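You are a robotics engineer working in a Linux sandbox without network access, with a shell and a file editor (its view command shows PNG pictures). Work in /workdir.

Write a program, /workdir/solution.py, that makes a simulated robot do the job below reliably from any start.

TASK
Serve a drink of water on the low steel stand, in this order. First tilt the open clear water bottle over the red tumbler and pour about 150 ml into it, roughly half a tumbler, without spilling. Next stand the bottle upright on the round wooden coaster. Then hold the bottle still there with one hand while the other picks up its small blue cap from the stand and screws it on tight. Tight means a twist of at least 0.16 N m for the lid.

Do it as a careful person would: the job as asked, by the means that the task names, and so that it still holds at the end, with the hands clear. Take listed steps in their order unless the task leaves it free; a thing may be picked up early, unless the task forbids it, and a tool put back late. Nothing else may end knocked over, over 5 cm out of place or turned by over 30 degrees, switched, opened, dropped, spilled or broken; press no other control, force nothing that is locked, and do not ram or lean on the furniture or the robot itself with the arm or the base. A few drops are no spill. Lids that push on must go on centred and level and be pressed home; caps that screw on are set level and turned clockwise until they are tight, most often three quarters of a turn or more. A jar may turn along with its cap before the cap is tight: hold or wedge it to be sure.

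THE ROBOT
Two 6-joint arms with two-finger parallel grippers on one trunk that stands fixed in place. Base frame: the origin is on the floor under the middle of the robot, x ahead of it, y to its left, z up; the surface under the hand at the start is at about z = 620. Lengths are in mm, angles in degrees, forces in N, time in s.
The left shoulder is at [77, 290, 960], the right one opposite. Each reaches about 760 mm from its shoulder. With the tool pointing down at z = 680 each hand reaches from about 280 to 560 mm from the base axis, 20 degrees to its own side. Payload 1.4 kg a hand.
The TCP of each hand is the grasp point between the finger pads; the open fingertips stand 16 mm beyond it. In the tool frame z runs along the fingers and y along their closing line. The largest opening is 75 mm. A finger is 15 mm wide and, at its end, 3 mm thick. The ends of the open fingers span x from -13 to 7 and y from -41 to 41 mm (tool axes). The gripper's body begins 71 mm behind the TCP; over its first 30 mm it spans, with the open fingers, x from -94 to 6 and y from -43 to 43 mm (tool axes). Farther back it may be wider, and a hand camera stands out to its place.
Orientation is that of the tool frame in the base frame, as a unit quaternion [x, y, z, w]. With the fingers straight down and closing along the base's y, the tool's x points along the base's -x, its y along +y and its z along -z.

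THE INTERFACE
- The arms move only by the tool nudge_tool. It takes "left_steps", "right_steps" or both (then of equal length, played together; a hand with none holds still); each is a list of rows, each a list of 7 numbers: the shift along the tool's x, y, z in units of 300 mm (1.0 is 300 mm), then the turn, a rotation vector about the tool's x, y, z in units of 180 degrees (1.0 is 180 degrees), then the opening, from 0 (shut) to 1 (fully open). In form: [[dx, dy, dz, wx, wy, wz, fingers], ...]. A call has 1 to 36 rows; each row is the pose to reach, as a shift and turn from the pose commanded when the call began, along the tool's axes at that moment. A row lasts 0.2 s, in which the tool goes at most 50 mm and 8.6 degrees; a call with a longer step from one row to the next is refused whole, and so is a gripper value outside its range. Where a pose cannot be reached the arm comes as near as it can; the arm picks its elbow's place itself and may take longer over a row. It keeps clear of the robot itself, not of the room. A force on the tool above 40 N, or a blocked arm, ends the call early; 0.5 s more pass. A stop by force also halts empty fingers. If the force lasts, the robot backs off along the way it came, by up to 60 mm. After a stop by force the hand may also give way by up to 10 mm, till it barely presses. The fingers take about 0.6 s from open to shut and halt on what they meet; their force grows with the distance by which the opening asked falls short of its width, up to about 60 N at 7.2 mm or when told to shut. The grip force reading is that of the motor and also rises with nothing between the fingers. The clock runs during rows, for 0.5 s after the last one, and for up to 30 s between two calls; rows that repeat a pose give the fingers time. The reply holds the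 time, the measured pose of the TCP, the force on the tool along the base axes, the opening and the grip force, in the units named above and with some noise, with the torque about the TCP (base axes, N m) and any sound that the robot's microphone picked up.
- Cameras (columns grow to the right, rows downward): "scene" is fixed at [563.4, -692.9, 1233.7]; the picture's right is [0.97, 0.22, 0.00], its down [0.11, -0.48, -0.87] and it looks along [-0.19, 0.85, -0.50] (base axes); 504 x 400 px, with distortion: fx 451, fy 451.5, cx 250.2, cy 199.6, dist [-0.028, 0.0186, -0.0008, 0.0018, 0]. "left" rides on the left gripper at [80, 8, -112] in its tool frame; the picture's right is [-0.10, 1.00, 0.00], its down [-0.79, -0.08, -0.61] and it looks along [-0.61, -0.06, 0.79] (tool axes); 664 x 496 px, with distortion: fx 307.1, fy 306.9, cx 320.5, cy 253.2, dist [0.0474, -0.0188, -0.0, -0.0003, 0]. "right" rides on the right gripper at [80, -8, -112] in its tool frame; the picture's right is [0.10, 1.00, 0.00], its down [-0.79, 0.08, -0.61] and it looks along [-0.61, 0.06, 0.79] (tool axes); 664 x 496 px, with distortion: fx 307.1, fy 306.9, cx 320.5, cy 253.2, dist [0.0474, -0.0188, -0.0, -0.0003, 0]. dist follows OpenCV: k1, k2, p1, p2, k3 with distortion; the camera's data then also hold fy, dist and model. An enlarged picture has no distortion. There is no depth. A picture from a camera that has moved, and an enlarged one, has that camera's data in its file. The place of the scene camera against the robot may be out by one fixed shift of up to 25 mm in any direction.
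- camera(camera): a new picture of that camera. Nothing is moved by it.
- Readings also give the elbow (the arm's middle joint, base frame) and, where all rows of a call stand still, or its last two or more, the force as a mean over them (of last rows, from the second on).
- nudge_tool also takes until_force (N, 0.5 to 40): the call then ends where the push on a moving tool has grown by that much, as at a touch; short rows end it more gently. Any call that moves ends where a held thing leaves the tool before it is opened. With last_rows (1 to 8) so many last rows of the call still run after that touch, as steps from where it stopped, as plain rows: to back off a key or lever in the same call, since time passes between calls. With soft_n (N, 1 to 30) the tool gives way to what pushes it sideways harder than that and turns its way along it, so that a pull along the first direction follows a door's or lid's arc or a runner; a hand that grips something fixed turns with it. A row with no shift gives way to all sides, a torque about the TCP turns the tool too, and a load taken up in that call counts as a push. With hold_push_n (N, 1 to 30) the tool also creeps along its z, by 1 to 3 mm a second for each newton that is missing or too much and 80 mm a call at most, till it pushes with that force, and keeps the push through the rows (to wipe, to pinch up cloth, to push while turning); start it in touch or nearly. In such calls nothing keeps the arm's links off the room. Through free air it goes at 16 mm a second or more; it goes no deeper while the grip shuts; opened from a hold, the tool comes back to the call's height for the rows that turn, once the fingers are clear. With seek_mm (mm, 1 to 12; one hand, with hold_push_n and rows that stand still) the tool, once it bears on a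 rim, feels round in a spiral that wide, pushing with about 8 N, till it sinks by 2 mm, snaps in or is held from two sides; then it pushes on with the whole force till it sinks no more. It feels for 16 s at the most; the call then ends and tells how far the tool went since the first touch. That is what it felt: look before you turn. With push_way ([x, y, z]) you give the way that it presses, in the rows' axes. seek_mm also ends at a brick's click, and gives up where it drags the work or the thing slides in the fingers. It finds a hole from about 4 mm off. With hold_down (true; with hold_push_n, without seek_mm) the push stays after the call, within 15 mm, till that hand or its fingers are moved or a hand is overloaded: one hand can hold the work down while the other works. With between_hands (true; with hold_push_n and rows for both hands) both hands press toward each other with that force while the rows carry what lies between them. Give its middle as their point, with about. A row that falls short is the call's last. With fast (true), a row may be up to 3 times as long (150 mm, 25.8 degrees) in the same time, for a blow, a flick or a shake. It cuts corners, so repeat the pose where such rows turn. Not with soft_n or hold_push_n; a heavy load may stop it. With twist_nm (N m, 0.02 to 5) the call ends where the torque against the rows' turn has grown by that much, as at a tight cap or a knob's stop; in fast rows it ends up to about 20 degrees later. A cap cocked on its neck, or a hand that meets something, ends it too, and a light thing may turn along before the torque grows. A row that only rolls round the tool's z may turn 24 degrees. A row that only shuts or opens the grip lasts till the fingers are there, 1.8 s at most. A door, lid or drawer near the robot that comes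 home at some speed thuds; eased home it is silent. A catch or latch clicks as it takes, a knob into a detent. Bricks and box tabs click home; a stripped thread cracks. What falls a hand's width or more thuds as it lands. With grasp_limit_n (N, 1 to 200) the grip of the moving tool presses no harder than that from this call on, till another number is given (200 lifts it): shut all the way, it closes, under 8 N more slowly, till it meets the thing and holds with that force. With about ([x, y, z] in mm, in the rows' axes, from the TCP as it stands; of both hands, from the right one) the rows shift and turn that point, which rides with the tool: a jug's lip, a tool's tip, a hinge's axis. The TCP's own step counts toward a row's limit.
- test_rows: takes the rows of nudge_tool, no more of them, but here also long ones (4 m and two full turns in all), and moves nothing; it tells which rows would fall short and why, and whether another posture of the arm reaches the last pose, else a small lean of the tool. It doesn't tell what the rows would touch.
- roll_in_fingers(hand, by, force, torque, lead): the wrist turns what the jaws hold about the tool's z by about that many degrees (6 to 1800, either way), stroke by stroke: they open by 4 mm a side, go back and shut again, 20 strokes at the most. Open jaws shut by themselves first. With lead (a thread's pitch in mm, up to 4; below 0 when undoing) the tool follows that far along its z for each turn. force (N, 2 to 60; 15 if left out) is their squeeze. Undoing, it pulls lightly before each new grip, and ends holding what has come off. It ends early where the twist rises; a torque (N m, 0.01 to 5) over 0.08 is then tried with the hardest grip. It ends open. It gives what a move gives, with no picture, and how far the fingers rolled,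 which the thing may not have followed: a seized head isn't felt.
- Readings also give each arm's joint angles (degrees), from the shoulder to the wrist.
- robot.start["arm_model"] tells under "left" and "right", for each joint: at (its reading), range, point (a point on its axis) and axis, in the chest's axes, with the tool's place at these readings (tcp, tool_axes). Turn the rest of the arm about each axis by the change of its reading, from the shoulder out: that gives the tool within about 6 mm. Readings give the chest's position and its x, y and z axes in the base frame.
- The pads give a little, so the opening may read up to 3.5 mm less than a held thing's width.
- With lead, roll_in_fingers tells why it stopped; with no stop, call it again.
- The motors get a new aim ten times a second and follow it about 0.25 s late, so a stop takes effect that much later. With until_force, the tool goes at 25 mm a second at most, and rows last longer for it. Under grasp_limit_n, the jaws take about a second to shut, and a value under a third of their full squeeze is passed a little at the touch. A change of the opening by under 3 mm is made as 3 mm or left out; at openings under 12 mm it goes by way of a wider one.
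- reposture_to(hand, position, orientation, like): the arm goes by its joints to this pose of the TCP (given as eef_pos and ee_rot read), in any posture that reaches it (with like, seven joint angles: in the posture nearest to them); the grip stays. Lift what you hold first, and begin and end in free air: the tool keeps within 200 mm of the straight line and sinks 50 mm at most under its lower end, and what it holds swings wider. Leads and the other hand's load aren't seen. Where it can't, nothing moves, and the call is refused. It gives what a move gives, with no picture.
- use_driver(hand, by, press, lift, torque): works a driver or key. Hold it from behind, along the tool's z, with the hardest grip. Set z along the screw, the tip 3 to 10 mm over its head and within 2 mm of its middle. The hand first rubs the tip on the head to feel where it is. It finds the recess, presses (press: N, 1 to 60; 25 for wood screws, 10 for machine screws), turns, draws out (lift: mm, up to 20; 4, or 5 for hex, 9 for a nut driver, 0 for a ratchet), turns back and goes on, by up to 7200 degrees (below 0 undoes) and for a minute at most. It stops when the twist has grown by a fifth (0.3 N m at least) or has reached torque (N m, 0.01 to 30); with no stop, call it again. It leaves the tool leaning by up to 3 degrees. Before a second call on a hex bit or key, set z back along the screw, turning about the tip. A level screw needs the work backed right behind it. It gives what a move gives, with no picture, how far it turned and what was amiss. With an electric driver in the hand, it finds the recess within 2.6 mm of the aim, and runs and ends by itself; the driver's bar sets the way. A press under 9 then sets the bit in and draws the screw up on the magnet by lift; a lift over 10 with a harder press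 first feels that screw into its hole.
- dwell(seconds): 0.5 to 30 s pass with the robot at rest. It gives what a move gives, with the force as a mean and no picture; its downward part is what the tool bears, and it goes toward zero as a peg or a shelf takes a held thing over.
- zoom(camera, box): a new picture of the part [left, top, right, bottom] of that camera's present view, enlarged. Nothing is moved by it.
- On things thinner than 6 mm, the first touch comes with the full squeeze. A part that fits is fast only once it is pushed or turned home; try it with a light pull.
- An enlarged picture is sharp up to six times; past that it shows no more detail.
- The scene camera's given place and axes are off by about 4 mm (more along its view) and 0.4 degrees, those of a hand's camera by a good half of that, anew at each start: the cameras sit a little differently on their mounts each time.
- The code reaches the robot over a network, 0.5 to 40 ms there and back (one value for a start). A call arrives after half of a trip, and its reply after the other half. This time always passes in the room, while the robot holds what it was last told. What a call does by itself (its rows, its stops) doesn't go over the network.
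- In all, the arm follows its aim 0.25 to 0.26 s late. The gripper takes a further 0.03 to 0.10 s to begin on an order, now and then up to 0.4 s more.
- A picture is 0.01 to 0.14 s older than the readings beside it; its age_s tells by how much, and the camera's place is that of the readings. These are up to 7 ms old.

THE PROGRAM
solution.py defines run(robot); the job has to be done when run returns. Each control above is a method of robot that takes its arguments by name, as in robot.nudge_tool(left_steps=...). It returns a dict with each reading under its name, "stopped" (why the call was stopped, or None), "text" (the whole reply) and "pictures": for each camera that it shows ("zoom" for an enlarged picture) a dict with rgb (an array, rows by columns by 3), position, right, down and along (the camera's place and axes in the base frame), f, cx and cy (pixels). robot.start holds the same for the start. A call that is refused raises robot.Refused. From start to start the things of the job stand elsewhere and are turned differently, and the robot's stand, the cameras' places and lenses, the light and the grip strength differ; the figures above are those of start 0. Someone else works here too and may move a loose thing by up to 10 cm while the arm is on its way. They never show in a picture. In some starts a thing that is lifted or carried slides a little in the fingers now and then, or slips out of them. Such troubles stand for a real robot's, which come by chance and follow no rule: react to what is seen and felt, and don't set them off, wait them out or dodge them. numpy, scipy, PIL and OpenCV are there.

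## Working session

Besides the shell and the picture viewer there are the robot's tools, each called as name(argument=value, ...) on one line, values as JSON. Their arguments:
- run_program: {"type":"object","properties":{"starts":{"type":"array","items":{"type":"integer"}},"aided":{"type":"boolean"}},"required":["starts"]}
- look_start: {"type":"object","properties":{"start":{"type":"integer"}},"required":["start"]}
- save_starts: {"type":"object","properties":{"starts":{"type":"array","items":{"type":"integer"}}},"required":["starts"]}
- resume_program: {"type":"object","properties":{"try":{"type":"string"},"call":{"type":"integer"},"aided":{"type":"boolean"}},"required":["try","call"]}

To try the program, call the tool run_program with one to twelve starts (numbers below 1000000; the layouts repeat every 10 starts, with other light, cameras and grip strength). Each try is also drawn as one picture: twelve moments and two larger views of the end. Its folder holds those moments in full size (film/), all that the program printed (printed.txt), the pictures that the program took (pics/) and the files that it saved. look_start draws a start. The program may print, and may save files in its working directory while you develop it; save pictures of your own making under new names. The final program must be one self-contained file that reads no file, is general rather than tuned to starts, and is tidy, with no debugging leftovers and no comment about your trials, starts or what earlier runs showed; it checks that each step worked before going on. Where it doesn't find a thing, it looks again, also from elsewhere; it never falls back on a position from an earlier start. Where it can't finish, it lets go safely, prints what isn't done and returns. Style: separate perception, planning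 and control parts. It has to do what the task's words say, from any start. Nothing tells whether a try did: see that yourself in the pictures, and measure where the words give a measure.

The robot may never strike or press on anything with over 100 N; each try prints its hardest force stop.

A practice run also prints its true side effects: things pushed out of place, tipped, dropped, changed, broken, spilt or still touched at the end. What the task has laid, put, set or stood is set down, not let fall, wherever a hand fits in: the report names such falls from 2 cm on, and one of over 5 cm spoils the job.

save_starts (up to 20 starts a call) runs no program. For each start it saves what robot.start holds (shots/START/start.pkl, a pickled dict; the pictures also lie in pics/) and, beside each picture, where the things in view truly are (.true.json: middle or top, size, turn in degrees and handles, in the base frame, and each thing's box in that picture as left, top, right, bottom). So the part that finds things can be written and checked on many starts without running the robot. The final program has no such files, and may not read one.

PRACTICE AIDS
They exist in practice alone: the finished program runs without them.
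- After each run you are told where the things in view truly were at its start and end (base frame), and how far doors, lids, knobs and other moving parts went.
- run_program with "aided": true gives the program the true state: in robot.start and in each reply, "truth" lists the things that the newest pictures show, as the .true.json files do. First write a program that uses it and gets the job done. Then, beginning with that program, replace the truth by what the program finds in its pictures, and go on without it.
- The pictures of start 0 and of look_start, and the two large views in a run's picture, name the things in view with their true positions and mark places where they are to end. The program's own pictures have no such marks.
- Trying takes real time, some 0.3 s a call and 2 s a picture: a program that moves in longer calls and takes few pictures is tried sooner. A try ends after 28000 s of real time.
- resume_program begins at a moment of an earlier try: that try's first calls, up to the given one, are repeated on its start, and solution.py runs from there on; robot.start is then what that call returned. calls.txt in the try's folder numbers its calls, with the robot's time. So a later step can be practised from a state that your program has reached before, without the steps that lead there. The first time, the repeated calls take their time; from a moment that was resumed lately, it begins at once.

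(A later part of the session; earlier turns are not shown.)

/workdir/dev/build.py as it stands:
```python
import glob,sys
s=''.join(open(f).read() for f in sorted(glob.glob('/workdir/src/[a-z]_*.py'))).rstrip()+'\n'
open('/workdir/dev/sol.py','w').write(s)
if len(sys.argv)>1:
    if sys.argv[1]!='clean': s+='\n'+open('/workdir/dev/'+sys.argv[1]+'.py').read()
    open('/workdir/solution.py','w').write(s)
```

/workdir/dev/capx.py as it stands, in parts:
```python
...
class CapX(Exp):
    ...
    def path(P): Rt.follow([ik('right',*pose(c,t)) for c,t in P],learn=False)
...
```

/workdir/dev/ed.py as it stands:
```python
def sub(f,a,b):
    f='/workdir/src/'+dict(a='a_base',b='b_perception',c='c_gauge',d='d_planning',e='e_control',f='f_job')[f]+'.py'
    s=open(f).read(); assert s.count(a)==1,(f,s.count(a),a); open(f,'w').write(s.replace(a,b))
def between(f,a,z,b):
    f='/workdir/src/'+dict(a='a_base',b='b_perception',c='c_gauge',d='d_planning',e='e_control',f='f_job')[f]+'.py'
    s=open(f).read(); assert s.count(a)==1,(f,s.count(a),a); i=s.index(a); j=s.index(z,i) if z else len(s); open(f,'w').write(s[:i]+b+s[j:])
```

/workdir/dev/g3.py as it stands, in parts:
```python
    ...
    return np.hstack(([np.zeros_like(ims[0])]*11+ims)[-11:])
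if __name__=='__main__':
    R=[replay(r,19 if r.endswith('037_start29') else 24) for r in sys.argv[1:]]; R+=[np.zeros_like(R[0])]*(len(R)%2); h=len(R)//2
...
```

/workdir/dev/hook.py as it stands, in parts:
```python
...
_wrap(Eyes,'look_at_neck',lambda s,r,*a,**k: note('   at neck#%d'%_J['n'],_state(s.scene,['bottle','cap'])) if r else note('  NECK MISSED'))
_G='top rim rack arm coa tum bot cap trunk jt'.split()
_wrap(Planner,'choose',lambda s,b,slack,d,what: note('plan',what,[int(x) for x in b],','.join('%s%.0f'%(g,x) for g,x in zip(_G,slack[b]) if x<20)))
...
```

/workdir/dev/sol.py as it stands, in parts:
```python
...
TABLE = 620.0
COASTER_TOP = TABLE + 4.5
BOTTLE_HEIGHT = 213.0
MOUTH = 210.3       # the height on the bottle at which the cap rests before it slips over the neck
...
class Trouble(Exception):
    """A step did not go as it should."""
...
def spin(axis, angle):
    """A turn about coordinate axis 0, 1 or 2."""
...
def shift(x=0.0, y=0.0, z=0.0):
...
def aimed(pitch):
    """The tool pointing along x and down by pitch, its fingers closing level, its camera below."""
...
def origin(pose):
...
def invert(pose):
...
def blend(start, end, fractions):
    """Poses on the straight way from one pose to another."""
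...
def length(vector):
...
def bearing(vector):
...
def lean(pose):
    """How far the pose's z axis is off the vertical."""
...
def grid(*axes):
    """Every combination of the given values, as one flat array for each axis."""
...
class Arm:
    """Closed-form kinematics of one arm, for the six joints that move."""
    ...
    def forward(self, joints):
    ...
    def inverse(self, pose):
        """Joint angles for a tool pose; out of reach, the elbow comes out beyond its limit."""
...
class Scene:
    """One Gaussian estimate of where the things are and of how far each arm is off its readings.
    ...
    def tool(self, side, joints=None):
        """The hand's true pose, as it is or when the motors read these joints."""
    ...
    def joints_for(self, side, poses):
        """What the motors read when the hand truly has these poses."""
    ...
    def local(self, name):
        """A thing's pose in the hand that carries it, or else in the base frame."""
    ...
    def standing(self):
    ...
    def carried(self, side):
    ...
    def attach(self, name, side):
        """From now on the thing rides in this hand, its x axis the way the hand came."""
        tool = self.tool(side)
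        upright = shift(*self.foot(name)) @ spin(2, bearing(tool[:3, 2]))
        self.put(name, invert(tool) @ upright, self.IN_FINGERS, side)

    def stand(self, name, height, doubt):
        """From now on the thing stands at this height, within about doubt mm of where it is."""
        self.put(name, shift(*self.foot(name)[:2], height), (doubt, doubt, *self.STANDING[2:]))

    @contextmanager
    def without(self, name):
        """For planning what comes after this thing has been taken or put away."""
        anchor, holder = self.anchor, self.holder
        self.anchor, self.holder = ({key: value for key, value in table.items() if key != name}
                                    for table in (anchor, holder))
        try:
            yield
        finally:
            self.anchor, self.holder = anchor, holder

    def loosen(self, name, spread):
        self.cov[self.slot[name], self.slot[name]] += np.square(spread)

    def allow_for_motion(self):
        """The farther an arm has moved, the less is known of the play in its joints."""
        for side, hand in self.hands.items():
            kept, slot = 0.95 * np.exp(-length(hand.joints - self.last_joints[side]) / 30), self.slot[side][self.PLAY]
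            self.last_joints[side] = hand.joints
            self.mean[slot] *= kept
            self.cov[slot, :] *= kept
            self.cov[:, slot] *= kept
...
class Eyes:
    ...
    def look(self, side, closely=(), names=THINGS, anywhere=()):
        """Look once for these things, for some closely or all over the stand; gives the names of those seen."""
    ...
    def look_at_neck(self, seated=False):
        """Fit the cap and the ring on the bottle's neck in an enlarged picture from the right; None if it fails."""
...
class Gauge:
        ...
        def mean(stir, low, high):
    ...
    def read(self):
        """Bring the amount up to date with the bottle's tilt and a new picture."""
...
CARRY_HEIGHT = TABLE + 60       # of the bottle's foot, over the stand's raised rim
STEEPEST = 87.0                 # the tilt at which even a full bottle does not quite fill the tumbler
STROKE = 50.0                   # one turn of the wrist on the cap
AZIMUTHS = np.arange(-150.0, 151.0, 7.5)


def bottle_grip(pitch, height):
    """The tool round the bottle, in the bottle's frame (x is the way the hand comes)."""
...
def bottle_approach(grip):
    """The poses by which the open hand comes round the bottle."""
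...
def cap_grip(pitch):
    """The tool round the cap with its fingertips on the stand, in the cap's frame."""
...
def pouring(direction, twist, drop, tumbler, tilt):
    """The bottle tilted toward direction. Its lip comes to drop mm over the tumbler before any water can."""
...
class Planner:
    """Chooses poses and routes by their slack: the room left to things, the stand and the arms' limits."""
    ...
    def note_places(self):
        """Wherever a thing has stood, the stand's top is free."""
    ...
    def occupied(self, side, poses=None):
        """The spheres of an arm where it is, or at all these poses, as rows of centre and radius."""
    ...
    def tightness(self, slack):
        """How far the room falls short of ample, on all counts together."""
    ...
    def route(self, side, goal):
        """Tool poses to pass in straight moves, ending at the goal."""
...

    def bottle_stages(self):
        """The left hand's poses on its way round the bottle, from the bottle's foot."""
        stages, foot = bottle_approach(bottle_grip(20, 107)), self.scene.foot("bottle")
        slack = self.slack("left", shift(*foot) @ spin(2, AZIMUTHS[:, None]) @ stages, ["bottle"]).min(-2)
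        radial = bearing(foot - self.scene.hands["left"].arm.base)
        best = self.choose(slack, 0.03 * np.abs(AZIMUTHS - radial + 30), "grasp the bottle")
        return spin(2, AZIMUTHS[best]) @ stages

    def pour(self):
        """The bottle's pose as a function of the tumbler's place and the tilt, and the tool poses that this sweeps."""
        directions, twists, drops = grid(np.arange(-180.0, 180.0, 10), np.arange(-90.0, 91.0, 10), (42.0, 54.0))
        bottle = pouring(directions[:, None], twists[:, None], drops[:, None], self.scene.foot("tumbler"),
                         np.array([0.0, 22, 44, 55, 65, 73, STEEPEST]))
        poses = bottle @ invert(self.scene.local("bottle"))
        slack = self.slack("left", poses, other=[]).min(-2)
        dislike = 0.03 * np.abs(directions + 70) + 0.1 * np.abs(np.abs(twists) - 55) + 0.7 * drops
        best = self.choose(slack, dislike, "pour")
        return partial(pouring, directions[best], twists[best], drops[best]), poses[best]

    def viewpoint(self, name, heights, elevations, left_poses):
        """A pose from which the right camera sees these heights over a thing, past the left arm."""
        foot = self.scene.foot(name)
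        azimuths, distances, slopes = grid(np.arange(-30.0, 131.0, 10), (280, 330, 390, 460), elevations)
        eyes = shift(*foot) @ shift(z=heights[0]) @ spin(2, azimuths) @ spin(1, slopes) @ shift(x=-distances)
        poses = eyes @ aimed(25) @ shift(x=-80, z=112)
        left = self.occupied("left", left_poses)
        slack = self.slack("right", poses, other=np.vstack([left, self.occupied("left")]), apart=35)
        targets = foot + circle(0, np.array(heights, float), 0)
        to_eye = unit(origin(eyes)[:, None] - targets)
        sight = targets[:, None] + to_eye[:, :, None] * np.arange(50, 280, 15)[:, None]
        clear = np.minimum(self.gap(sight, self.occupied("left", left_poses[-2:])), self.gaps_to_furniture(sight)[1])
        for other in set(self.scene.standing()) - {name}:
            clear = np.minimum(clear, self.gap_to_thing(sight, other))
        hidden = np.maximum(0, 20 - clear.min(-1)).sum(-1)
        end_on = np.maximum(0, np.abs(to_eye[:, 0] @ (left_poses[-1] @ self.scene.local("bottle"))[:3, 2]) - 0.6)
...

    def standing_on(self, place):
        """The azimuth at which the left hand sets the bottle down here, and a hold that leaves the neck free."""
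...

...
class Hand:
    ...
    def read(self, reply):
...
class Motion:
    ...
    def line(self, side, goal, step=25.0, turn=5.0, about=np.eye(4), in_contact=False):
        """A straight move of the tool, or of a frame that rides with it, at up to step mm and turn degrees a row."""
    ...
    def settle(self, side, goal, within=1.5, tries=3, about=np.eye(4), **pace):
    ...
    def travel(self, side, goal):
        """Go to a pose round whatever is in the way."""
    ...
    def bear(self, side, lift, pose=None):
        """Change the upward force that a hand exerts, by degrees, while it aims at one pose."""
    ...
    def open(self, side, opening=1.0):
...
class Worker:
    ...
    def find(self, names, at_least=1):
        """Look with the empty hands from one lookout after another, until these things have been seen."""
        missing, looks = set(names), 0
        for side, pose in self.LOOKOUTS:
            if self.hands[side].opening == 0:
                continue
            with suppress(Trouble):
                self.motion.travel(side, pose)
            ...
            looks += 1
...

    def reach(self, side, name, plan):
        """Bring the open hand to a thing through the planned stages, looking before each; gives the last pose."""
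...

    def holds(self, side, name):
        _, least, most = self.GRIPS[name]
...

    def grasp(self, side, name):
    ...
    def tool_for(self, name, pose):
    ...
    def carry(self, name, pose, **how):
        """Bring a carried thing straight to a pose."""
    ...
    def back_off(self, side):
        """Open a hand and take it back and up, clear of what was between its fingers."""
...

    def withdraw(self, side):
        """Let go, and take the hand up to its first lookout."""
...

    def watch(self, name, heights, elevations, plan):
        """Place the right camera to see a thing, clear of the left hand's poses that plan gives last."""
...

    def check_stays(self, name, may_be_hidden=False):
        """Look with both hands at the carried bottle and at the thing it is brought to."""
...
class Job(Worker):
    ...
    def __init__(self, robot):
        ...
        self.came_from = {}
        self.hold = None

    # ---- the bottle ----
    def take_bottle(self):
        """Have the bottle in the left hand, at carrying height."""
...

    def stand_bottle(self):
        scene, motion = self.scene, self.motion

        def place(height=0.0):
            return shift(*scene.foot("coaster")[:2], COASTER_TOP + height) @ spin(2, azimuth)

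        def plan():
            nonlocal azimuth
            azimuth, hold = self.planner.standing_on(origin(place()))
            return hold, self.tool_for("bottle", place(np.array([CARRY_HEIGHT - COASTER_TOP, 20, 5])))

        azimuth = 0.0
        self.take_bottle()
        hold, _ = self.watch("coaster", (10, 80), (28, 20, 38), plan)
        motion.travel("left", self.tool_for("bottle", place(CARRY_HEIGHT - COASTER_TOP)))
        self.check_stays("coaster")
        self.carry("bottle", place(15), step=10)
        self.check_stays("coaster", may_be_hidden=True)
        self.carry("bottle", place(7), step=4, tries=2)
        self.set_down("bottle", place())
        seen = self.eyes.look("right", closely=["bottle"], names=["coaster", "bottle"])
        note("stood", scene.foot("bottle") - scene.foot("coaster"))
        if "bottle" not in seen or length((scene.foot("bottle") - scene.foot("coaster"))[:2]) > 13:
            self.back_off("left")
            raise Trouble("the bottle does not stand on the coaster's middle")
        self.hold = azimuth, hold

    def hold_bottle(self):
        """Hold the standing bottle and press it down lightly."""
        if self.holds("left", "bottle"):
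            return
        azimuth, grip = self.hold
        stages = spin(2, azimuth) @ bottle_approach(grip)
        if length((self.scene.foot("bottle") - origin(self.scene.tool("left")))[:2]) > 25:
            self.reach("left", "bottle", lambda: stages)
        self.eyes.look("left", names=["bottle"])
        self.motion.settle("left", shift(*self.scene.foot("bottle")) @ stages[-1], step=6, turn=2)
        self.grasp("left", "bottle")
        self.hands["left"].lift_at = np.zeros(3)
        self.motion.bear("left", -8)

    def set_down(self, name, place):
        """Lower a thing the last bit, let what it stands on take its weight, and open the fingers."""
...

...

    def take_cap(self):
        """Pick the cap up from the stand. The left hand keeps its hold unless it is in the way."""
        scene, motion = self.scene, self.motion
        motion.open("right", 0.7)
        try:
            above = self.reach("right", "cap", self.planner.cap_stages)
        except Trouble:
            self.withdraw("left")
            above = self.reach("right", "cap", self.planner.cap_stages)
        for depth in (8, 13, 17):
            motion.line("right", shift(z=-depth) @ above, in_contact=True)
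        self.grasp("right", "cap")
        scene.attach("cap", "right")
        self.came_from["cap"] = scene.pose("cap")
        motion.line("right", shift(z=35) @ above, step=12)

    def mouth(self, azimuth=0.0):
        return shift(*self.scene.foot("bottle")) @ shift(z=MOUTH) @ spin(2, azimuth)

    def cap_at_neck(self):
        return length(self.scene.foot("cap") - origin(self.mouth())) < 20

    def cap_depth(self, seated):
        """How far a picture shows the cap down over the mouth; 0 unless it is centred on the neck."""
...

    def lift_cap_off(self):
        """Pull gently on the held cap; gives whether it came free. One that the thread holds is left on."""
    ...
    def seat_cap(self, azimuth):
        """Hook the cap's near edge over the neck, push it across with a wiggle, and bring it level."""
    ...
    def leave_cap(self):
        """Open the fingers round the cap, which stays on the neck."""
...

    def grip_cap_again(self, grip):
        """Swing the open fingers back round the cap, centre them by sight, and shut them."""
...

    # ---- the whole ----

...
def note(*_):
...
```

```bash
cd /workdir; rm -rf src_v4; cp -r src src_v4; cd dev; python3 - <<'E'
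from ed import *
between('b','''    @contextmanager
    def without(self, name):''','''    def loosen(''','''    @contextmanager
    def supposing(self, name, place):
        """For planning ahead: the thing stands at this place or, with none, is gone."""
        anchor, holder = self.anchor, self.holder
        self.anchor, self.holder = ({key: value for key, value in table.items() if key != name}
                                    for table in (anchor, holder))
        if place is not None:
            self.anchor[name] = shift(*place)
        try:
            yield
        finally:
            self.anchor, self.holder = anchor, holder

''')
sub('d','''STROKE = 50.0                   # one turn of the wrist on the cap
AZIMUTHS = np.arange(-150.0, 151.0, 7.5)
''','''STROKES = np.array([50.0, 30])  # one turn of the wrist on the cap; the short one is for want of room
AZIMUTHS = np.arange(-150.0, 151.0, 7.5)

# Where the left hand sets the bottle down, the way it faces there, and its grip while the cap goes on.
Stance = namedtuple("Stance", "place azimuth grip")
''')
between('d','''    def bottle_stages(self):''','''    def viewpoint(''','''    def bottle_stages(self):
        """The left hand's poses on its way round the bottle, from its foot. A flatter grip pours farther away."""
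        grips, foot = [bottle_grip(20, 107), bottle_grip(12, 116), bottle_grip(5, 122)], self.scene.foot("bottle")
        stages = spin(2, AZIMUTHS[:, None, None]) @ np.array([bottle_approach(grip) for grip in grips])
        slack = self.slack("left", shift(*foot) @ stages, ["bottle"]).min(-2)
        with self.scene.supposing("bottle", None):
            in_pour = np.array([self.tightness(self.pours(grip)[-1]).min() for grip in grips])
        radial = bearing(foot - self.scene.hands["left"].arm.base)
        dislike = in_pour + (0, 15, 35) + 0.03 * np.abs(AZIMUTHS[:, None] - radial + 30)
        return stages[self.choose(slack, dislike, "grasp the bottle")]

    def pours(self, grip):
        """The ways to pour with this grip: the arguments of each, the tool poses that it sweeps, and their slack."""
        ways = grid(np.arange(-180.0, 180.0, 10), np.arange(-90.0, 91.0, 10), (42.0, 54.0))
        tilts = np.array([0.0, 22, 44, 55, 65, 73, STEEPEST])
        poses = pouring(*(values[:, None] for values in ways), self.scene.foot("tumbler"), tilts) @ grip
        return ways, poses, self.slack("left", poses, other=[]).min(-2)

    def pour(self):
        """The bottle's pose as a function of the tumbler's place and the tilt, and the tool poses that this sweeps."""
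        (directions, twists, drops), poses, slack = self.pours(invert(self.scene.local("bottle")))
        dislike = 0.03 * np.abs(directions + 70) + 0.1 * np.abs(np.abs(twists) - 55) + 0.7 * drops
        best = self.choose(slack, dislike, "pour")
        return partial(pouring, directions[best], twists[best], drops[best]), poses[best]

''')
between('d','''    def standing_on(self, place):''',None,'''    def stance(self):
        """How the left hand stands the bottle on the coaster and holds it, leaving room for the right hand."""
        place = np.append(self.scene.foot("coaster")[:2], COASTER_TOP)
        grips = np.array([bottle_grip(12, 116), bottle_grip(16, 110), bottle_grip(20, 107)])
        bottle = shift(*place) @ spin(2, AZIMUTHS[:, None])
        carrying = bottle @ invert(self.scene.local("bottle"))
        holding = bottle[:, None] @ shift(x=[0, -65], z=[0, 30]) @ grips[:, None]
        slack = self.slack("left", shift(z=CARRY_HEIGHT - COASTER_TOP) @ carrying, other=[])
        with self.scene.supposing("bottle", None):
            slack = np.minimum(slack, self.slack("left", carrying, other=[]))
            slack = np.minimum(slack, self.slack("left", holding, other=[]).min(-2))
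        dislike = 0.05 * np.abs(AZIMUTHS[:, None] + 75) + (0, 2, 6)
        order = np.argsort(self.tightness(slack) + dislike, axis=None)
        for_cap = np.full(dislike.shape, 1000.0)
        for i, j in zip(*np.unravel_index(order[:30], dislike.shape)):
            stance = Stance(place, AZIMUTHS[i], grips[j])
            for_cap[i, j] = self.on_neck(stance, (37, 43, 52)).min() + 15 * (not self.cap_is_free(stance))
        i, j = self.choose(slack, dislike + for_cap, "set the bottle down")
        return Stance(place, AZIMUTHS[i], grips[j])

    def left_in(self, stance):
        return self.occupied("left", shift(*stance.place) @ spin(2, [stance.azimuth]) @ stance.grip)

    def picks(self, pitches, left=None):
        """The right hand's poses down to the cap, from its foot, and their slack, for each azimuth and pitch."""
        stages = np.array([[shift(x=-50, z=110) @ aimed(pitch + 12), shift(z=32) @ cap_grip(pitch),
                            shift(z=12) @ cap_grip(pitch), cap_grip(pitch)] for pitch in pitches])
        stages = spin(2, AZIMUTHS[:, None, None]) @ stages
        return stages, self.slack("right", shift(*self.scene.foot("cap")) @ stages, ["cap"], left, width=55).min(-2)

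    def cap_is_free(self, stance):
        """Whether the right hand gets to the cap while the left one holds the bottle like this."""
        if "cap" not in self.scene.standing():
            return True
        with self.scene.supposing("bottle", stance.place):
            return self.picks((38, 45, 55), self.left_in(stance))[1].min(-1).max() > 3

    def cap_stages(self, stance):
        """The right hand's poses on its way down to just above the cap, at a pitch that also suits the screwing."""
        pitches = np.array([50.0, 55, 45, 60, 41, 37])
        stages, slack = self.picks(pitches)
        radial = bearing(self.scene.foot("cap") - self.scene.hands["right"].arm.base)
        dislike = self.on_neck(stance, pitches) + 0.03 * np.abs(AZIMUTHS[:, None] - radial) + 0.5 * np.abs(pitches - 50)
        return stages[self.choose(slack, dislike, "pick up the cap")][:-1]

    def screwing(self, foot, grip, left=None):
        """The slack of a stroke with this grip on the cap, for each azimuth that it begins at and each length."""
        angles = AZIMUTHS[:, None, None] - STROKES[:, None] * (0, 0, 0.5, 1)
        cap = shift(*foot) @ spin(2, angles) @ shift(z=BOTTLE_HEIGHT + np.array([25, -8, -8, -8]))
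        with self.scene.supposing("cap", None), self.scene.supposing("bottle", foot):
            return self.slack("right", cap @ grip, ["bottle"], left, width=40).min(-2)

    def on_neck(self, stance, pitches):
        """How tight the screwing will be with the cap held at each of these pitches."""
        slack = np.array([self.screwing(stance.place, cap_grip(pitch), self.left_in(stance)) for pitch in pitches])
        return (self.tightness(slack) + STROKES.max() - STROKES).min((1, 2))

    def stroke(self, grip):
        """The azimuths at which the right hand begins and ends each stroke on the cap."""
        facing = bearing(self.scene.tool("left")[:3, 2]) + 140 + STROKES / 2
        dislike = 0.05 * np.abs(AZIMUTHS[:, None] - facing) + STROKES.max() - STROKES
        i, j = self.choose(self.screwing(self.scene.foot("bottle"), grip), dislike, "screw the cap on")
        return AZIMUTHS[i], AZIMUTHS[i] - STROKES[j]


''')
E
cat > t_plan.py <<'E'
import sys,time; sys.path.insert(0,'/workdir/dev')
from sol import *
np.set_printoptions(precision=0,suppress=True,linewidth=200)
LAY=[[(407,92),(622,100),(440,-56),(500,-220)],[(665,140),(604,41),(453,-114),(564,-120)],[(607,301),(671,116),(502,140),(550,-85)],[(516,154),(701,43),(422,-67),(609,-120)],[(623,301),(610,56),(531,-70),(594,-170)],[(489,311),(747,146),(490,110),(600,-4)],[(681,161),(656,59),(557,-75),(690,-195)],[(554,206),(731,185),(606,47),(550,-82)],[(393,237),(430,133),(383,-23),(443,-170)],[(564,117),(650,216),(442,-10),(550,-105)]]
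G='top rim rack arm coa tum bot cap trunk jt'.split()
class H:
    def __init__(s,side,pose): s.arm=Arm(side); s.width=75; s.set(pose)
    def set(s,pose): s.pose=pose; s.joints=s.arm.inverse(pose)
def trial(lay,rng=None,verbose=True):
    LO=shift(380,230,960)@spin(2,-25)@aimed(62); RO=shift(380,-200,960)@spin(2,35)@aimed(65)
    hands={'left':H('left',LO),'right':H('right',RO)}
    sc=Scene(hands); pl=Planner(sc); log=[]
    if rng:
        sc.mean=rng.multivariate_normal(sc.mean,sc.cov)
    for n,p in zip(('bottle','tumbler','coaster','cap'),lay): sc.put(n,shift(*p,TABLE))
    pl.note_places(); ch=pl.choose
    def choose(slack,dislike,what):
        if slack.min(-1).max()<0:
            f=slack.reshape(-1,slack.shape[-1]); b=f.min(-1).argmax(); log.append('[best %s]'%(','.join('%s%.0f'%(g,x) for g,x in zip(G,f[b]) if x<8)))
        b=ch(slack,dislike,what); log.append('| %s %s'%(what.split()[0][:5],','.join('%s%.0f'%(g,x) for g,x in zip(G,slack[b]) if x<15))); return b
    pl.choose=choose
    def put(side,T): hands[side].joints=sc.joints_for(side,T); hands[side].pose=hands[side].arm.forward(hands[side].joints)
    def go(side,T):
        st=[sc.tool(side)]+pl.route(side,T); m=min(pl.slack(side,blend(a,b,np.linspace(0,1,20))).min() for a,b in zip(st,st[1:]))
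        if m<10: log.append('<%d:%.0f>'%(len(st)-2,m))
        put(side,T)
    az=lambda T:'%.0f/%.0f'%(bearing(T[:3,2]),lean(T)-90)
    def pick(stn):
        hands['right'].width=52
        st=shift(*sc.foot('cap'))@pl.cap_stages(stn); log.append('@'+az(st[-1])); go('right',st[0]); put('right',shift(z=-12)@st[-1]); hands['right'].width=31; sc.attach('cap','right'); put('right',shift(z=35)@st[-1])
        return cap_grip(lean(st[-1])-90)
    try:
        st=shift(*sc.foot('bottle'))@pl.bottle_stages(); log.append('@'+az(st[-1])); go('left',st[0]); put('left',st[-1]); hands['left'].width=60; sc.attach('bottle','left'); put('left',shift(z=60)@st[-1])
        f,sw=pl.pour(); log.append('@%.0f/%.0f/%.0f'%f.args); v=pl.viewpoint('tumbler',(60,30,170),(18,13,24),sw); go('right',v); go('left',sw[0])
        t=time.time(); stn=pl.stance(); log.append('@%.0f/%.0f %.1fs'%(stn.azimuth,lean(stn.grip)-90,time.time()-t)); grip=None
        if not pl.cap_is_free(stn): log.append('EARLY'); grip=pick(stn); stn=pl.stance()
        C,a=stn.place,stn.azimuth
        P=shift(*C)@spin(2,a)@shift(z=np.array([55,20,5]))@invert(sc.local('bottle')); v=pl.viewpoint('coaster',(10,80),(28,20,38),P); go('right',v); go('left',P[0]); put('left',shift(z=-5)@P[-1])
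        sc.stand('bottle',COASTER_TOP,3); put('left',shift(*C)@spin(2,a)@stn.grip)
        if grip is None: grip=pick(stn)
        a,e=pl.stroke(grip); log.append('@%.0f%s'%(a,' SHORT'*int(a-e<40))); go('right',shift(*C)@spin(2,a)@shift(z=238)@invert(sc.local('cap')))
    except Trouble as e: log.append('FAIL '+str(e))
    return ' '.join(log)
if __name__=='__main__':
    if len(sys.argv)==1:
        for i,l in enumerate(LAY):
            t=time.time(); print(i,trial(l),'%.0fs'%(time.time()-t))
    else:
        rng=np.random.default_rng(int(sys.argv[1])); n=0; w=float(sys.argv[3])
        lo=np.array([(390,90),(430,40),(380,-115),(440,-220)],float); hi=np.array([(690,310),(750,220),(610,140),(690,0)],float)
        A=np.array(LAY,float); m=A.mean(0); g=A.mean(1,keepdims=True)-m.mean(0); r=(A-m-g).std(0)*1.2
        while n<int(sys.argv[2]):
            l=rng.uniform(lo-w,hi+w) if w>=0 else m+rng.uniform(-1.73,1.73,2)*(55,50)+rng.uniform(-1.73,1.73,(4,2))*r
            l[:,0]=np.maximum(l[:,0],378)
            if min(length(l[j]-l[m_]) for m_ in range(4) for j in range(m_))<105 or length(l[1]-l[2])<125: continue
            out=trial(l,rng); n+=1
            if 'FAIL' in out or 'EARLY' in out or 'SHORT' in out: print(np.rint(l).astype(int).tolist(),out[out.index('[best'):] if '[best' in out else out[-110:])
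        print(n,'trials')
E
python3 build.py; python3 t_plan.py
```

```text
0 | grasp  @-68/20 | pour  @-70/50/42 | watch  | set  @-82/12 1.4s | watch  | pick  @37/50 | screw  @120 3s
1 | grasp  @-38/20 | pour  @-70/50/42 | watch  | set  @-90/12 1.2s | watch  | pick  @82/50 | screw  @112 3s
2 | grasp  @0/20 | pour  @-70/50/42 | watch  | set  @-60/20 1.3s | watch  | pick  @30/45 | screw arm2 @75 2s
3 | grasp  @-38/20 | pour  @-90/60/42 | watch  | set  @-82/12 1.3s | watch  | pick  @15/50 | screw  @120 3s
4 | grasp  @0/20 | pour  @-70/50/42 | watch  | set  @-68/20 1.2s | watch  | pick  @7/50 | screw arm3 @98 3s
5 | grasp  @68/20 | pour  @-90/70/42 | watch  | set  @-75/20 1.3s | watch  | pick  @30/50 | screw arm2 @82 3s
6 | grasp  @-30/20 | pour  @-70/60/42 | watch  | set  @-22/12 1.4s | watch  | pick  @7/45 | screw  @52 3s
7 | grasp  @23/20 | pour  @60/-60/42 | watch  | set  @-75/20 1.4s | watch  | pick  @30/45 | screw arm1,jt4 @52 3s
8 | grasp tum15 @45/20 | pour  @-10/-60/42 | watch  | set  @-75/20 1.5s | watch  | pick  @60/50 | screw arm10 @128 4s
9 | grasp  @-45/20 | pour  @60/-50/42 | watch  | set  @-82/12 1.5s | watch  | pick  @30/50 | screw  @120 3s
```

```bash
cd /workdir/dev; grep -h "plan screw\|plan set" ../runs/037_start*/log.txt | awk '{$1="";print}' | paste -sd' ' | fold -w 200; python3 - <<'E'
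from t_plan import *
l=LAY[4]
LO=shift(380,230,960)@spin(2,-25)@aimed(62); RO=shift(380,-200,960)@spin(2,35)@aimed(65)
hands={'left':H('left',LO),'right':H('right',RO)}
sc=Scene(hands); pl=Planner(sc)
for n,p in zip(('bottle','tumbler','coaster','cap'),l): sc.put(n,shift(*p,TABLE))
pl.note_places()
place=np.r_[l[2],COASTER_TOP]
for a in (-90,-82,-75,-68,-60,-45):
    for g in ((12,116),(20,107)):
        s=Stance(place,a,bottle_grip(*g))
        with sc.supposing('bottle',None): sl=pl.slack('left',shift(*place)@spin(2,[a])@s.grip,other=[])
        print(a,g,pl.on_neck(s,(37,43,52)),pl.cap_is_free(s),np.minimum(sl[0],99))
E
```

```text
 plan set the bottle down [8 0]  plan screw the cap on [35]  plan set the bottle down [12 0]  plan screw the cap on [30] arm16  plan set the bottle down [9 0]  plan screw the cap on [36]  plan set the
 bottle down [11 0]  plan screw the cap on [32] arm15  plan set the bottle down [10 0]  plan screw the cap on [31] arm17  plan set the bottle down [12 0]  plan screw the cap on [31] arm16  plan set th
e bottle down [12 0]  plan screw the cap on [27] arm18  plan set the bottle down [9 0] tum6  plan screw the cap on [37]  plan set the bottle down [8 0]  plan screw the cap on [35]  plan set the bottle
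 down [8 0]  plan screw the cap on [35]
-90 (12, 116) [9. 9. 9.] True [91. 99. 99. 99. 67. 17. 99. 99. 99. 58.]
-90 (20, 107) [21. 21. 21.] True [99. 99. 99. 99. 73. 19. 99. 91. 99. 70.]
-82 (12, 116) [10. 10. 11.] True [91. 99. 99. 99. 67. 18. 99. 99. 99. 79.]
-82 (20, 107) [24. 24. 24.] True [99. 99. 99. 99. 73. 22. 99. 91. 99. 89.]
-75 (12, 116) [12. 12. 13.] True [91. 99. 99. 99. 67. 28. 99. 99. 99. 86.]
-75 (20, 107) [26. 26. 26.] True [99. 99. 99. 99. 73. 28. 99. 91. 99. 99.]
-68 (12, 116) [13. 13. 12.] True [91. 99. 99. 99. 67. 40. 99. 99. 99. 72.]
-68 (20, 107) [27. 25. 26.] True [99. 99. 99. 99. 73. 40. 99. 91. 99. 99.]
-60 (12, 116) [13. 13. 11.] True [91. 99. 99. 99. 67. 49. 99. 99. 99. 61.]
-60 (20, 107) [27. 25. 23.] True [99. 99. 99. 99. 73. 50. 99. 94. 99. 95.]
-45 (12, 116) [13. 13. 11.] True [91. 55. 99. 99. 67. 58. 99. 99. 99. 49.]
-45 (20, 107) [27. 25. 23.] True [99. 46. 99. 99. 73. 57. 99. 91. 99. 82.]
```

```bash
cd /workdir/dev; python3 - <<'E'
from ed import *
sub('d','''    def left_in(self, stance):
        return self.occupied(''','''    def left_in(self, stance):
        with self.scene.supposing("bottle", None):
            return self.occupied(''')
E
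python3 build.py; python3 t_plan.py; (python3 t_plan.py 1 100 -1 > /tmp/p1.txt &  python3 t_plan.py 2 100 -1 > /tmp/p2.txt; wait); cut -c1-190 /tmp/p1.txt /tmp/p2.txt
```

```text
0 | grasp  @-68/20 | pour  @-70/50/42 | watch  | set  @-82/12 1.4s | watch  | pick  @37/50 | screw  @120 3s
1 | grasp  @-38/20 | pour  @-70/50/42 | watch  | set  @-90/12 1.4s | watch  | pick  @82/50 | screw  @112 3s
2 | grasp  @0/20 | pour  @-70/50/42 | watch  | set  @-60/12 1.4s | watch  | pick  @30/45 | screw  @75 3s
3 | grasp  @-38/20 | pour  @-90/60/42 | watch  | set  @-82/12 1.4s | watch  | pick  @15/50 | screw  @120 3s
4 | grasp  @0/20 | pour  @-70/50/42 | watch  | set  @-60/12 1.4s | watch  | pick  @15/50 | screw  @98 3s
5 | grasp  @68/20 | pour  @-90/70/42 | watch  | set  @-75/12 1.4s | watch  | pick  @30/50 | screw  @82 3s
6 | grasp  @-30/20 | pour  @-70/60/42 | watch  | set  @-52/12 1.5s | watch  | pick  @7/45 | screw  @82 3s
7 | grasp  @23/20 | pour  @60/-60/42 | watch  | set  @-60/12 1.5s | watch  | pick  @30/41 | screw  @52 3s
8 | grasp tum15 @45/20 | pour  @-10/-60/42 | watch  | set tum12 @-82/12 1.6s | watch  | pick  @60/50 | screw  @120 4s
9 | grasp  @-45/20 | pour  @60/-50/42 | watch  | set  @-82/12 1.5s | watch  | pick  @30/50 | screw  @120 3s
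[[543, 186], [815, 245], [618, 78], [707, -72]] [best top3,jt-20] FAIL there is no room to pick up the cap
[[657, 230], [756, -34], [529, -43], [635, -230]] [best jt-30] FAIL there is no room to pour
[[588, 127], [759, -36], [556, -122], [621, -219]] [best jt-32] FAIL there is no room to pour
[[523, 195], [802, 180], [625, 56], [577, -75]] @53/12 | pour tum14,jt5 @70/-80/42 | watch  | set  @-38/12 1.5s | watch  | pick top3 @22/37 | screw  @45 SHORT
[[500, 249], [801, 45], [535, -31], [651, -154]] [best jt-29] FAIL there is no room to pour
100 trials
[[506, 300], [822, 212], [515, -10], [663, -181]] [best tum4,jt-28] FAIL there is no room to pour
[[622, 383], [795, 196], [593, 111], [717, 11]] [best jt-31] FAIL there is no room to pick up the cap
[[683, 195], [824, 93], [622, -9], [616, -171]] [best jt-31] FAIL there is no room to pour
[[494, 167], [803, 49], [570, -45], [563, -154]] [best jt-32] FAIL there is no room to pour
[[660, 362], [686, 250], [561, -20], [712, -104]] [best jt-31] FAIL there is no room to pick up the cap
[[495, 99], [817, -23], [465, -78], [686, -166]] [best jt-34] FAIL there is no room to pour
[[505, 98], [810, 10], [571, -7], [618, -167]] [best jt-31] FAIL there is no room to pour
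[[555, 138], [808, 157], [509, 32], [658, -85]] [best rack4,jt-31] FAIL there is no room to pour
[[513, 217], [755, -7], [552, -70], [635, -259]] [best jt-28] FAIL there is no room to pour
[[723, 260], [758, 101], [638, 53], [703, -97]] [best top3,jt-30] FAIL there is no room to pick up the cap
[[531, 204], [812, 73], [580, -115], [659, -191]] [best jt-31] FAIL there is no room to pour
100 trials
```

```bash
cd /workdir/dev; python3 - <<'E'
from ed import *
sub('f','''        """Look with the empty hands from one lookout after another, until these things have been seen."""
        missing, looks = set(names), 0
        for side, pose in self.LOOKOUTS:
            if self.hands[side].opening == 0:
                continue
''','''        """Look with the free hands from one lookout after another, until these things have been seen."""
        missing, looks = set(names), 0
        for side, pose in self.LOOKOUTS:
            if self.hands[side].opening == 0 and (side == "left" or self.cap_at_neck()):
                continue
''')
sub('f','''    def holds(self, side, name):''','''    def mouth(self, azimuth=0.0):
        return shift(*self.scene.foot("bottle")) @ shift(z=MOUTH) @ spin(2, azimuth)

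    def cap_at_neck(self):
        return length(self.scene.foot("cap") - origin(self.mouth())) < 20

    def holds(self, side, name):''')
between('f','''    def withdraw(self, side):''','''    def watch(''','''    def lookout(self, side):
        return next(pose for looking, pose in self.LOOKOUTS if looking == side)

    def withdraw(self, side):
        """Let go, and take the hand up to its first lookout."""
        if length(origin(self.lookout(side)) - origin(self.scene.tool(side))) > 30:
            self.back_off(side)
            self.motion.travel(side, self.lookout(side))

''')
sub('f','''        self.hold = None
''','''        self.stance = self.cap_grip = None
''')
between('f','''    def stand_bottle(self):''','''    def set_down(''','''    def stand_bottle(self):
        """Set the bottle down on the coaster. A cap that would then be out of reach is picked up first."""
        scene, motion = self.scene, self.motion

        def place(height=0.0):
            return shift(*scene.foot("coaster")[:2], COASTER_TOP + height) @ spin(2, self.stance.azimuth)

        def plan():
            self.stance = self.planner.stance()
            return [self.tool_for("bottle", place(np.array([CARRY_HEIGHT - COASTER_TOP, 20, 5])))]

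        self.take_bottle()
        self.watch("coaster", (10, 80), (28, 20, 38), plan)
        if not self.planner.cap_is_free(self.stance):
            self.take_cap()
            self.watch("coaster", (10, 80), (28, 20, 38), plan)
        motion.travel("left", self.tool_for("bottle", place(CARRY_HEIGHT - COASTER_TOP)))
        self.check_stays("coaster")
        self.carry("bottle", place(15), step=10)
        self.check_stays("coaster", may_be_hidden=True)
        self.carry("bottle", place(7), step=4, tries=2)
        self.set_down("bottle", place())
        seen = self.eyes.look("right", closely=["bottle"], names=["coaster", "bottle"])
        note("stood", scene.foot("bottle") - scene.foot("coaster"))
        if "bottle" not in seen or length((scene.foot("bottle") - scene.foot("coaster"))[:2]) > 13:
            self.back_off("left")
            raise Trouble("the bottle does not stand on the coaster's middle")

    def hold_bottle(self):
        """Hold the standing bottle and press it down lightly."""
        if self.holds("left", "bottle"):
            return
        stages = spin(2, self.stance.azimuth) @ bottle_approach(self.stance.grip)
        if length((self.scene.foot("bottle") - origin(self.scene.tool("left")))[:2]) > 25:
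            self.motion.travel("right", self.lookout("right"))
            self.reach("left", "bottle", lambda: stages)
        self.eyes.look("left", names=["bottle"])
        self.motion.settle("left", shift(*self.scene.foot("bottle")) @ stages[-1], step=6, turn=2)
        self.grasp("left", "bottle")
        self.hands["left"].lift_at = np.zeros(3)
        self.motion.bear("left", -8)

''')
between('f','''    def take_cap(self):''','''    def cap_depth(''','''    def take_cap(self):
        """Pick the cap up from the stand. The left hand keeps its hold unless it is in the way."""
        scene, motion, plan = self.scene, self.motion, partial(self.planner.cap_stages, self.stance)
        motion.open("right", 0.7)
        try:
            above = self.reach("right", "cap", plan)
        except Trouble:
            if scene.carried("left"):
                raise
            self.withdraw("left")
            above = self.reach("right", "cap", plan)
        for depth in (8, 13, 17):
            motion.line("right", shift(z=-depth) @ above, in_contact=True)
        self.grasp("right", "cap")
        scene.attach("cap", "right")
        self.came_from["cap"], self.cap_grip = scene.pose("cap"), cap_grip(lean(above) - 90)
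        motion.line("right", shift(z=35) @ above, step=12)

''')
between('f','''    def grip_cap_again(self, grip):''','''    # ---- the whole ----''','''    def grip_cap_again(self, azimuth):
        """Swing the open fingers back round the cap, centre them by sight, and shut them."""
        scene, motion, to_cap = self.scene, self.motion, invert(spin(2, azimuth) @ self.cap_grip)
        for _ in range(4):
            motion.settle("right", shift(*scene.foot("cap")), tries=2, about=to_cap)
            seen = self.eyes.look_at_neck(seated=True)
            off = scene.foot("cap") - origin(scene.tool("right") @ to_cap)
            note("regrip", np.array(seen), off)
            if seen and length(off) < 2:
                break
        self.grasp("right", "cap")
        scene.attach("cap", "right")

    def turn_cap(self, start, end, free_twists):
        """One clockwise stroke; gives whether the twist rose over that of the strokes before."""
        hand, centre, twists = self.hands["right"], self.scene.foot("cap"), []
        hand.lift = -2
        for step, azimuth in enumerate(np.arange(start - 10, end - 1, -10)):
            self.motion.line("right", shift(*centre) @ spin(2, azimuth), about=self.scene.local("cap"), in_contact=True)
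            twists.append(hand.twist)
            if hand.twist - np.median([earlier[step] for earlier in free_twists] or [0.1]) > self.TIGHT_NM:
                note("tight", twists)
                return True
        note("stroke", twists, self.scene.foot("cap") - centre)
        free_twists.append(twists)
        return False

    def unscrew_cap(self, start, end):
        """Turn the held cap back until it comes off."""
        for _ in range(int(400 / (start - end))):
            pose = shift(*self.scene.foot("cap")) @ spin(2, start)
            self.motion.line("right", pose, about=self.scene.local("cap"), in_contact=True)
            if self.lift_cap_off():
                return
            self.grip_cap_again(end)
        raise Trouble("the cap is jammed")

    def close_bottle(self):
        """Put the cap on and turn it, stroke by stroke, until it resists and is seen to be down."""
        scene = self.scene
        if not scene.carried("right") and not self.cap_at_neck():
            self.hold_bottle()
            self.take_cap()
        self.hold_bottle()
        (start, end), free_twists = self.planner.stroke(self.cap_grip), []
        for _ in range(int(800 / (start - end))):
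            if scene.carried("right"):
                self.seat_cap(start)
            if not scene.carried("right"):
                self.grip_cap_again(start)
            resisted, depth = self.turn_cap(start, end, free_twists), self.cap_depth(seated=True)
            if resisted and depth < self.SCREWED_DOWN:
                self.unscrew_cap(start, end)
            elif depth > self.SEATED:
                self.leave_cap()
                if resisted:
                    return
        raise Trouble("the cap does not get tight")

''')
E
python3 build.py hook; python3 -c "import ast;ast.parse(open('/workdir/solution.py').read())"; python3 -m pyflakes sol.py 2>&1 | head; cat summ.py
```

```text
python3.13: No module named pyflakes
import sys,re,glob
for d in sys.argv[1:]:
    L=open(d+'/log.txt').read().split('\n'); pr=open(d+'/printed.txt').read().strip().split('\n')
    pours=[l for l in L if l[6:].startswith('pour')]
    print('==',d.split('/')[-1],'|',' / '.join(p[:90] for p in pr if not p.startswith('Done')),'| steps',len(pours),pours[-1][10:] if pours else '','| strokes',sum('stroke' in l for l in L),'necks',sum(l[6:].startswith('neck') for l in L),L[-2][:9])
    for l in L:
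        if any(k in l for k in ('TROUBLE','NOFOLLOW','TEXT','STOP','MISSED','Error','pull')) or ('BAD' in l and 'look#3 ' not in l and 'look#5 ' not in l): print('    ',l[:170])
        elif 'MOVED' in l:
            v=[float(x) for x in re.search(r'\[(.*)\]',l).group(1).split()]
            if 'tumbler' in l or max(map(abs,v[:2]))>6: print('    ',l[:170])
```

```bash
cd /workdir/dev; python3 - <<'E'
from ed import *
sub('f','''            self.motion.travel("right", self.lookout("right"))
            self.reach("left"''','''            if not self.cap_at_neck():
                self.motion.travel("right", self.lookout("right"))
            self.reach("left"''')
E
python3 build.py hook; df -h /workdir | tail -1
```

```text
/dev/vda        252G  6.5G   75G   8% /
```

run_program(starts=[31,32,33,34,35,36], aided=true)

```text
start 31: the program ran to its end; ended at 271 s after 267 calls; force stops 0; side effects: none; picture: runs/038_start31/film.png
truly, at the start (base frame, mm): water bottle middle [665.0, 140.0, 726.0], turned 143.0 degrees; tumbler middle [604.0, 41.0, 678.0], turned -93.0 degrees; coaster middle [453.0, -114.0, 622.0], turned 15.0 degrees
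truly, at the end (base frame, mm): water bottle middle [448.0, -110.0, 731.0], turned 91.0 degrees; tumbler middle [604.0, 41.0, 678.0], turned -93.0 degrees; coaster middle [450.0, -113.0, 622.0], turned 15.0 degrees; lid middle [448.0, -110.0, 835.0], turned 120.0 degrees
The tumbler holds about 146 ml.
Done: the water is poured, and the bottle stands on the coaster with its cap tight.

start 32: the program ran to its end; ended at 258 s after 249 calls; force stops 0; side effects: none; picture: runs/038_start32/film.png
truly, at the start (base frame, mm): water bottle middle [607.0, 301.0, 726.0], turned -9.0 degrees; tumbler middle [671.0, 116.0, 678.0], turned -64.0 degrees; coaster middle [502.0, 140.0, 622.0], turned 167.0 degrees; lid middle [550.0, -85.0, 626.0], turned 0.0 degrees
truly, at the end (base frame, mm): water bottle middle [501.0, 143.0, 731.0], turned -72.0 degrees; tumbler middle [671.0, 116.0, 678.0], turned -64.0 degrees; coaster middle [502.0, 142.0, 622.0], turned 167.0 degrees; lid middle [501.0, 143.0, 835.0], turned 135.0 degrees
The tumbler holds about 148 ml.
Done: the water is poured, and the bottle stands on the coaster with its cap tight.

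start 33: the program ran to its end; ended at 259 s after 241 calls; force stops 0; side effects: none; picture: runs/038_start33/film.png
truly, at the start (base frame, mm): water bottle middle [516.0, 154.0, 726.0], turned 179.0 degrees; tumbler middle [701.0, 43.0, 678.0], turned 167.0 degrees; coaster middle [422.0, -67.0, 622.0], turned -86.0 degrees
truly, at the end (base frame, mm): water bottle middle [425.0, -64.0, 731.0], turned 129.0 degrees; tumbler middle [701.0, 43.0, 678.0], turned 167.0 degrees; coaster middle [422.0, -66.0, 622.0], turned -86.0 degrees; lid middle [425.0, -64.0, 835.0], turned -174.0 degrees
The tumbler holds about 149 ml.
Done: the water is poured, and the bottle stands on the coaster with its cap tight.

start 34: the program ran to its end; ended at 258 s after 245 calls; force stops 0; side effects: none; picture: runs/038_start34/film.png
truly, at the start (base frame, mm): water bottle middle [623.0, 301.0, 726.0], turned -1.0 degrees; tumbler middle [610.0, 56.0, 678.0], turned 94.0 degrees; coaster middle [531.0, -70.0, 622.0], turned 23.0 degrees; lid middle [594.0, -170.0, 626.0], turned 0.0 degrees
truly, at the end (base frame, mm): water bottle middle [532.0, -65.0, 731.0], turned -67.0 degrees; tumbler middle [610.0, 56.0, 678.0], turned 94.0 degrees; coaster middle [531.0, -68.0, 622.0], turned 23.0 degrees; lid middle [532.0, -65.0, 835.0], turned 166.0 degrees
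The tumbler holds about 147 ml.
Done: the water is poured, and the bottle stands on the coaster with its cap tight.

start 35: the program ran to its end; ended at 274 s after 265 calls; force stops 0; side effects: none; picture: runs/038_start35/film.png
truly, at the start (base frame, mm): water bottle middle [489.0, 311.0, 726.0], turned -123.0 degrees; tumbler middle [747.0, 146.0, 678.0], turned 66.0 degrees; coaster middle [490.0, 110.0, 622.0], turned -76.0 degrees
truly, at the end (base frame, mm): water bottle middle [492.0, 113.0, 731.0], turned 93.0 degrees; tumbler middle [747.0, 146.0, 678.0], turned 66.0 degrees; coaster middle [491.0, 111.0, 622.0], turned -76.0 degrees; lid middle [492.0, 113.0, 835.0], turned 150.0 degrees
The tumbler holds about 149 ml.
Done: the water is poured, and the bottle stands on the coaster with its cap tight.

start 36: the program ran to its end; ended at 281 s after 277 calls; force stops 0; side effects: none; picture: runs/038_start36/film.png
truly, at the start (base frame, mm): water bottle middle [681.0, 161.0, 726.0], turned -70.0 degrees; tumbler middle [656.0, 59.0, 678.0], turned -169.0 degrees; coaster middle [557.0, -75.0, 622.0], turned -157.0 degrees
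truly, at the end (base frame, mm): water bottle middle [556.0, -66.0, 731.0], turned -135.0 degrees; tumbler middle [656.0, 59.0, 678.0], turned -169.0 degrees; coaster middle [557.0, -71.0, 622.0], turned -157.0 degrees; lid middle [556.0, -66.0, 835.0], turned 165.0 degrees
The tumbler holds about 147 ml.
Trying again: a pose is out of the right arm's reach.
Done: the water is poured, and the bottle stands on the coaster with its cap tight.
```

```bash
cd /workdir; python3 dev/summ.py runs/038_*; grep -n -B14 -A8 TROUBLE runs/038_start36/log.txt | cut -c1-200; cd dev; python3 g3.py ../runs/038_* | tail -12
```

```text
== 038_start31 | The tumbler holds about 146 ml. | steps 15  82.43 82.88 146.00 17.77 | strokes 5 necks 7   271 END
== 038_start32 | The tumbler holds about 148 ml. | steps 15  82.20 82.29 148.00 8.10 | strokes 5 necks 7   258 END
         7   look#6 l coa[ 6 -4  0] tum[ 7 -2  0] bot[ 5 -2  1] cap[ 9 -6  0] miss: [-0.6  0.8 -0.6] [-0.  0.] BAD
== 038_start33 | The tumbler holds about 149 ml. | steps 14  81.73 81.97 149.00 11.41 | strokes 5 necks 7   259 END
        11   look#10 l coa[ 8 -5  0] tum[14 -2 -1] bot[ 4 -1  1] cap[11 -4  0] miss: [-0.5 -1.1 -2.8] [0. 0.] BAD
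        13   look#14 l coa[ 7 -4  0] bot[4 0 1] cap[ 8 -7  0] miss:tum [-0.2 -1.4 -3.5] [0.2 0.2] BAD
        16   look#19 l bot[ 4 -1  1] cap[ 8 -6  0] miss:coa,tum [-0.2 -1.5 -3.5] [0.2 0.1] BAD
== 038_start34 | The tumbler holds about 147 ml. | steps 15  82.28 82.40 147.00 9.72 | strokes 5 necks 7   258 END
== 038_start35 | The tumbler holds about 149 ml. | steps 15  81.91 82.16 149.00 9.93 | strokes 5 necks 7   274 END
== 038_start36 | The tumbler holds about 147 ml. / Trying again: a pose is out of the right arm's reach. | steps 16  82.71 82.79 147.00 10.81 | strokes 5 necks 7   281 END
       132 TROUBLE a pose is out of the right arm's reach
       135   look#161 r  miss:coa,tum,bot,cap [-3.2  0.8 -0.7] [0. 0.] BAD
53-   96 plan watch the coaster [121] 
54-   98   look#119 r coa[ 3 -1  0] tum[ 3 -3  0] bot[ 2  0 -1]1/1 cap[ 2 -1  0] miss: [-2.9  0.7 -0.8] [-0.   0.1] 
55-  105   look#122 l bot[ 2 -4  2]1/1 miss:coa [2.9 2.4 1.7] [ 0. -0.] 
56-  105   look#125 r coa[1 1 0] bot[ 3 -2  1]1/1 miss: [-3.1  0.7 -0.7] [-0.  0.] 
57-  107   look#127 l bot[ 2 -3  0]0/0 miss:coa [2.7 2.4 1.6] [-0.   0.1] 
58-  107   look#131 r coa[2 0 0] bot[ 2 -2  1]0/0 miss: [-3.1  0.7 -0.7] [-0.  0.] 
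59-  114   look#140 r coa[ 1 -2  0] bot[ 1 -2  0] miss: [-3.1  0.7 -0.7] [0. 0.] 
60-  114 stood [0.1 2.1 5. ]
61-  114   look#141 l bot[ 2 -2  0] miss: [2.7 2.4 1.6] [-0.   0.1] 
62-  118 MOVED bottle [-2.  1.  0.] tilt 1
63-  118 shut left 59.00
64-  121 plan pick up the cap [21 4] jt6
65-  126   look#150 r tum[ 1 -1  0] cap[2 0 0] miss:coa,bot [-3.   0.8 -0.8] [-0.   0.1] 
66-  130   look#155 r cap[5 0 0] miss:coa,tum,bot [-3.2  0.8 -0.7] [0. 0.] 
67:  132 TROUBLE a pose is out of the right arm's reach
68-  133 plan pick up the cap [21 5] top2,jt12
69-  135   look#161 r  miss:coa,tum,bot,cap [-3.2  0.8 -0.7] [0. 0.] BAD
70-  138   look#163 r coa[ 3 -2  0] bot[ 4 -2 -1] cap[ 4 -2  0] miss:tum [-3.6  0.9 -0.5] [-0.2  0.1] 
71-  138 plan pick up the cap [21 5] top2,jt11
72-  142   look#166 r cap[ 3 -3  0] miss:coa,tum,bot [-3.6  0.9 -0.5] [-0.1 -0. ] 
73-  145 MOVED bottle [-1.  1. -1.] tilt 0
74-  145   look#169 r cap[ 3 -2  0] miss:coa,tum,bot [-3.6  0.8 -0.5] [0. 0.] 
75-  152 MOVED cap [ 2. -6.  1.] tilt 0
038_start31 m1.00 29>30(3.0) 41>40(1.8) 52>48(2.1) 60>63(2.0) 76>76(2.1) 88>92(2.0) 100>102(2.9) 117>118(3.0) 128>127(1.9) 139>134(2.7) 148>146(1.7)
038_start32 m1.00 34>36(1.8) 46>41(1.3) 52>53(1.7) 67>66(2.1) 80>83(2.6) 91>88(3.5) 100>100(3.6) 110>106(3.3) 122>125(3.3) 138>137(2.8) 144>148(1.7)
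038_start33 m1.00 27>27(2.0) 38>33(2.3) 43>47(1.6) 59>59(1.8) 72>75(1.9) 85>89(1.9) 100>98(2.2) 108>107(2.9) 120>122(2.2) 138>143(2.2) 152>149(2.6)
038_start34 m1.00 32>30(2.6) 41>41(1.5) 54>58(1.6) 74>74(2.3) 81>80(1.9) 92>92(2.0) 107>107(2.0) 119>116(2.2) 127>127(2.3) 141>140(2.4) 148>147(2.6)
038_start35 m1.00 34>31(3.7) 43>37(2.2) 52>62(2.1) 75>74(3.0) 84>84(2.4) 95>98(3.7) 108>107(2.2) 120>119(3.6) 133>134(3.7) 143>143(3.7) 151>149(3.5)
038_start36 m1.00 44>43(2.0) 53>53(2.7) 65>62(2.2) 74>76(2.4) 88>89(2.7) 104>100(2.8) 111>115(3.3) 128>127(3.1) 138>135(2.4) 142>140(3.5) 149>147(2.9)
0.3 0.1 2.7
0.45 -0.1 2.4
0.7 -0.1 2.4
```

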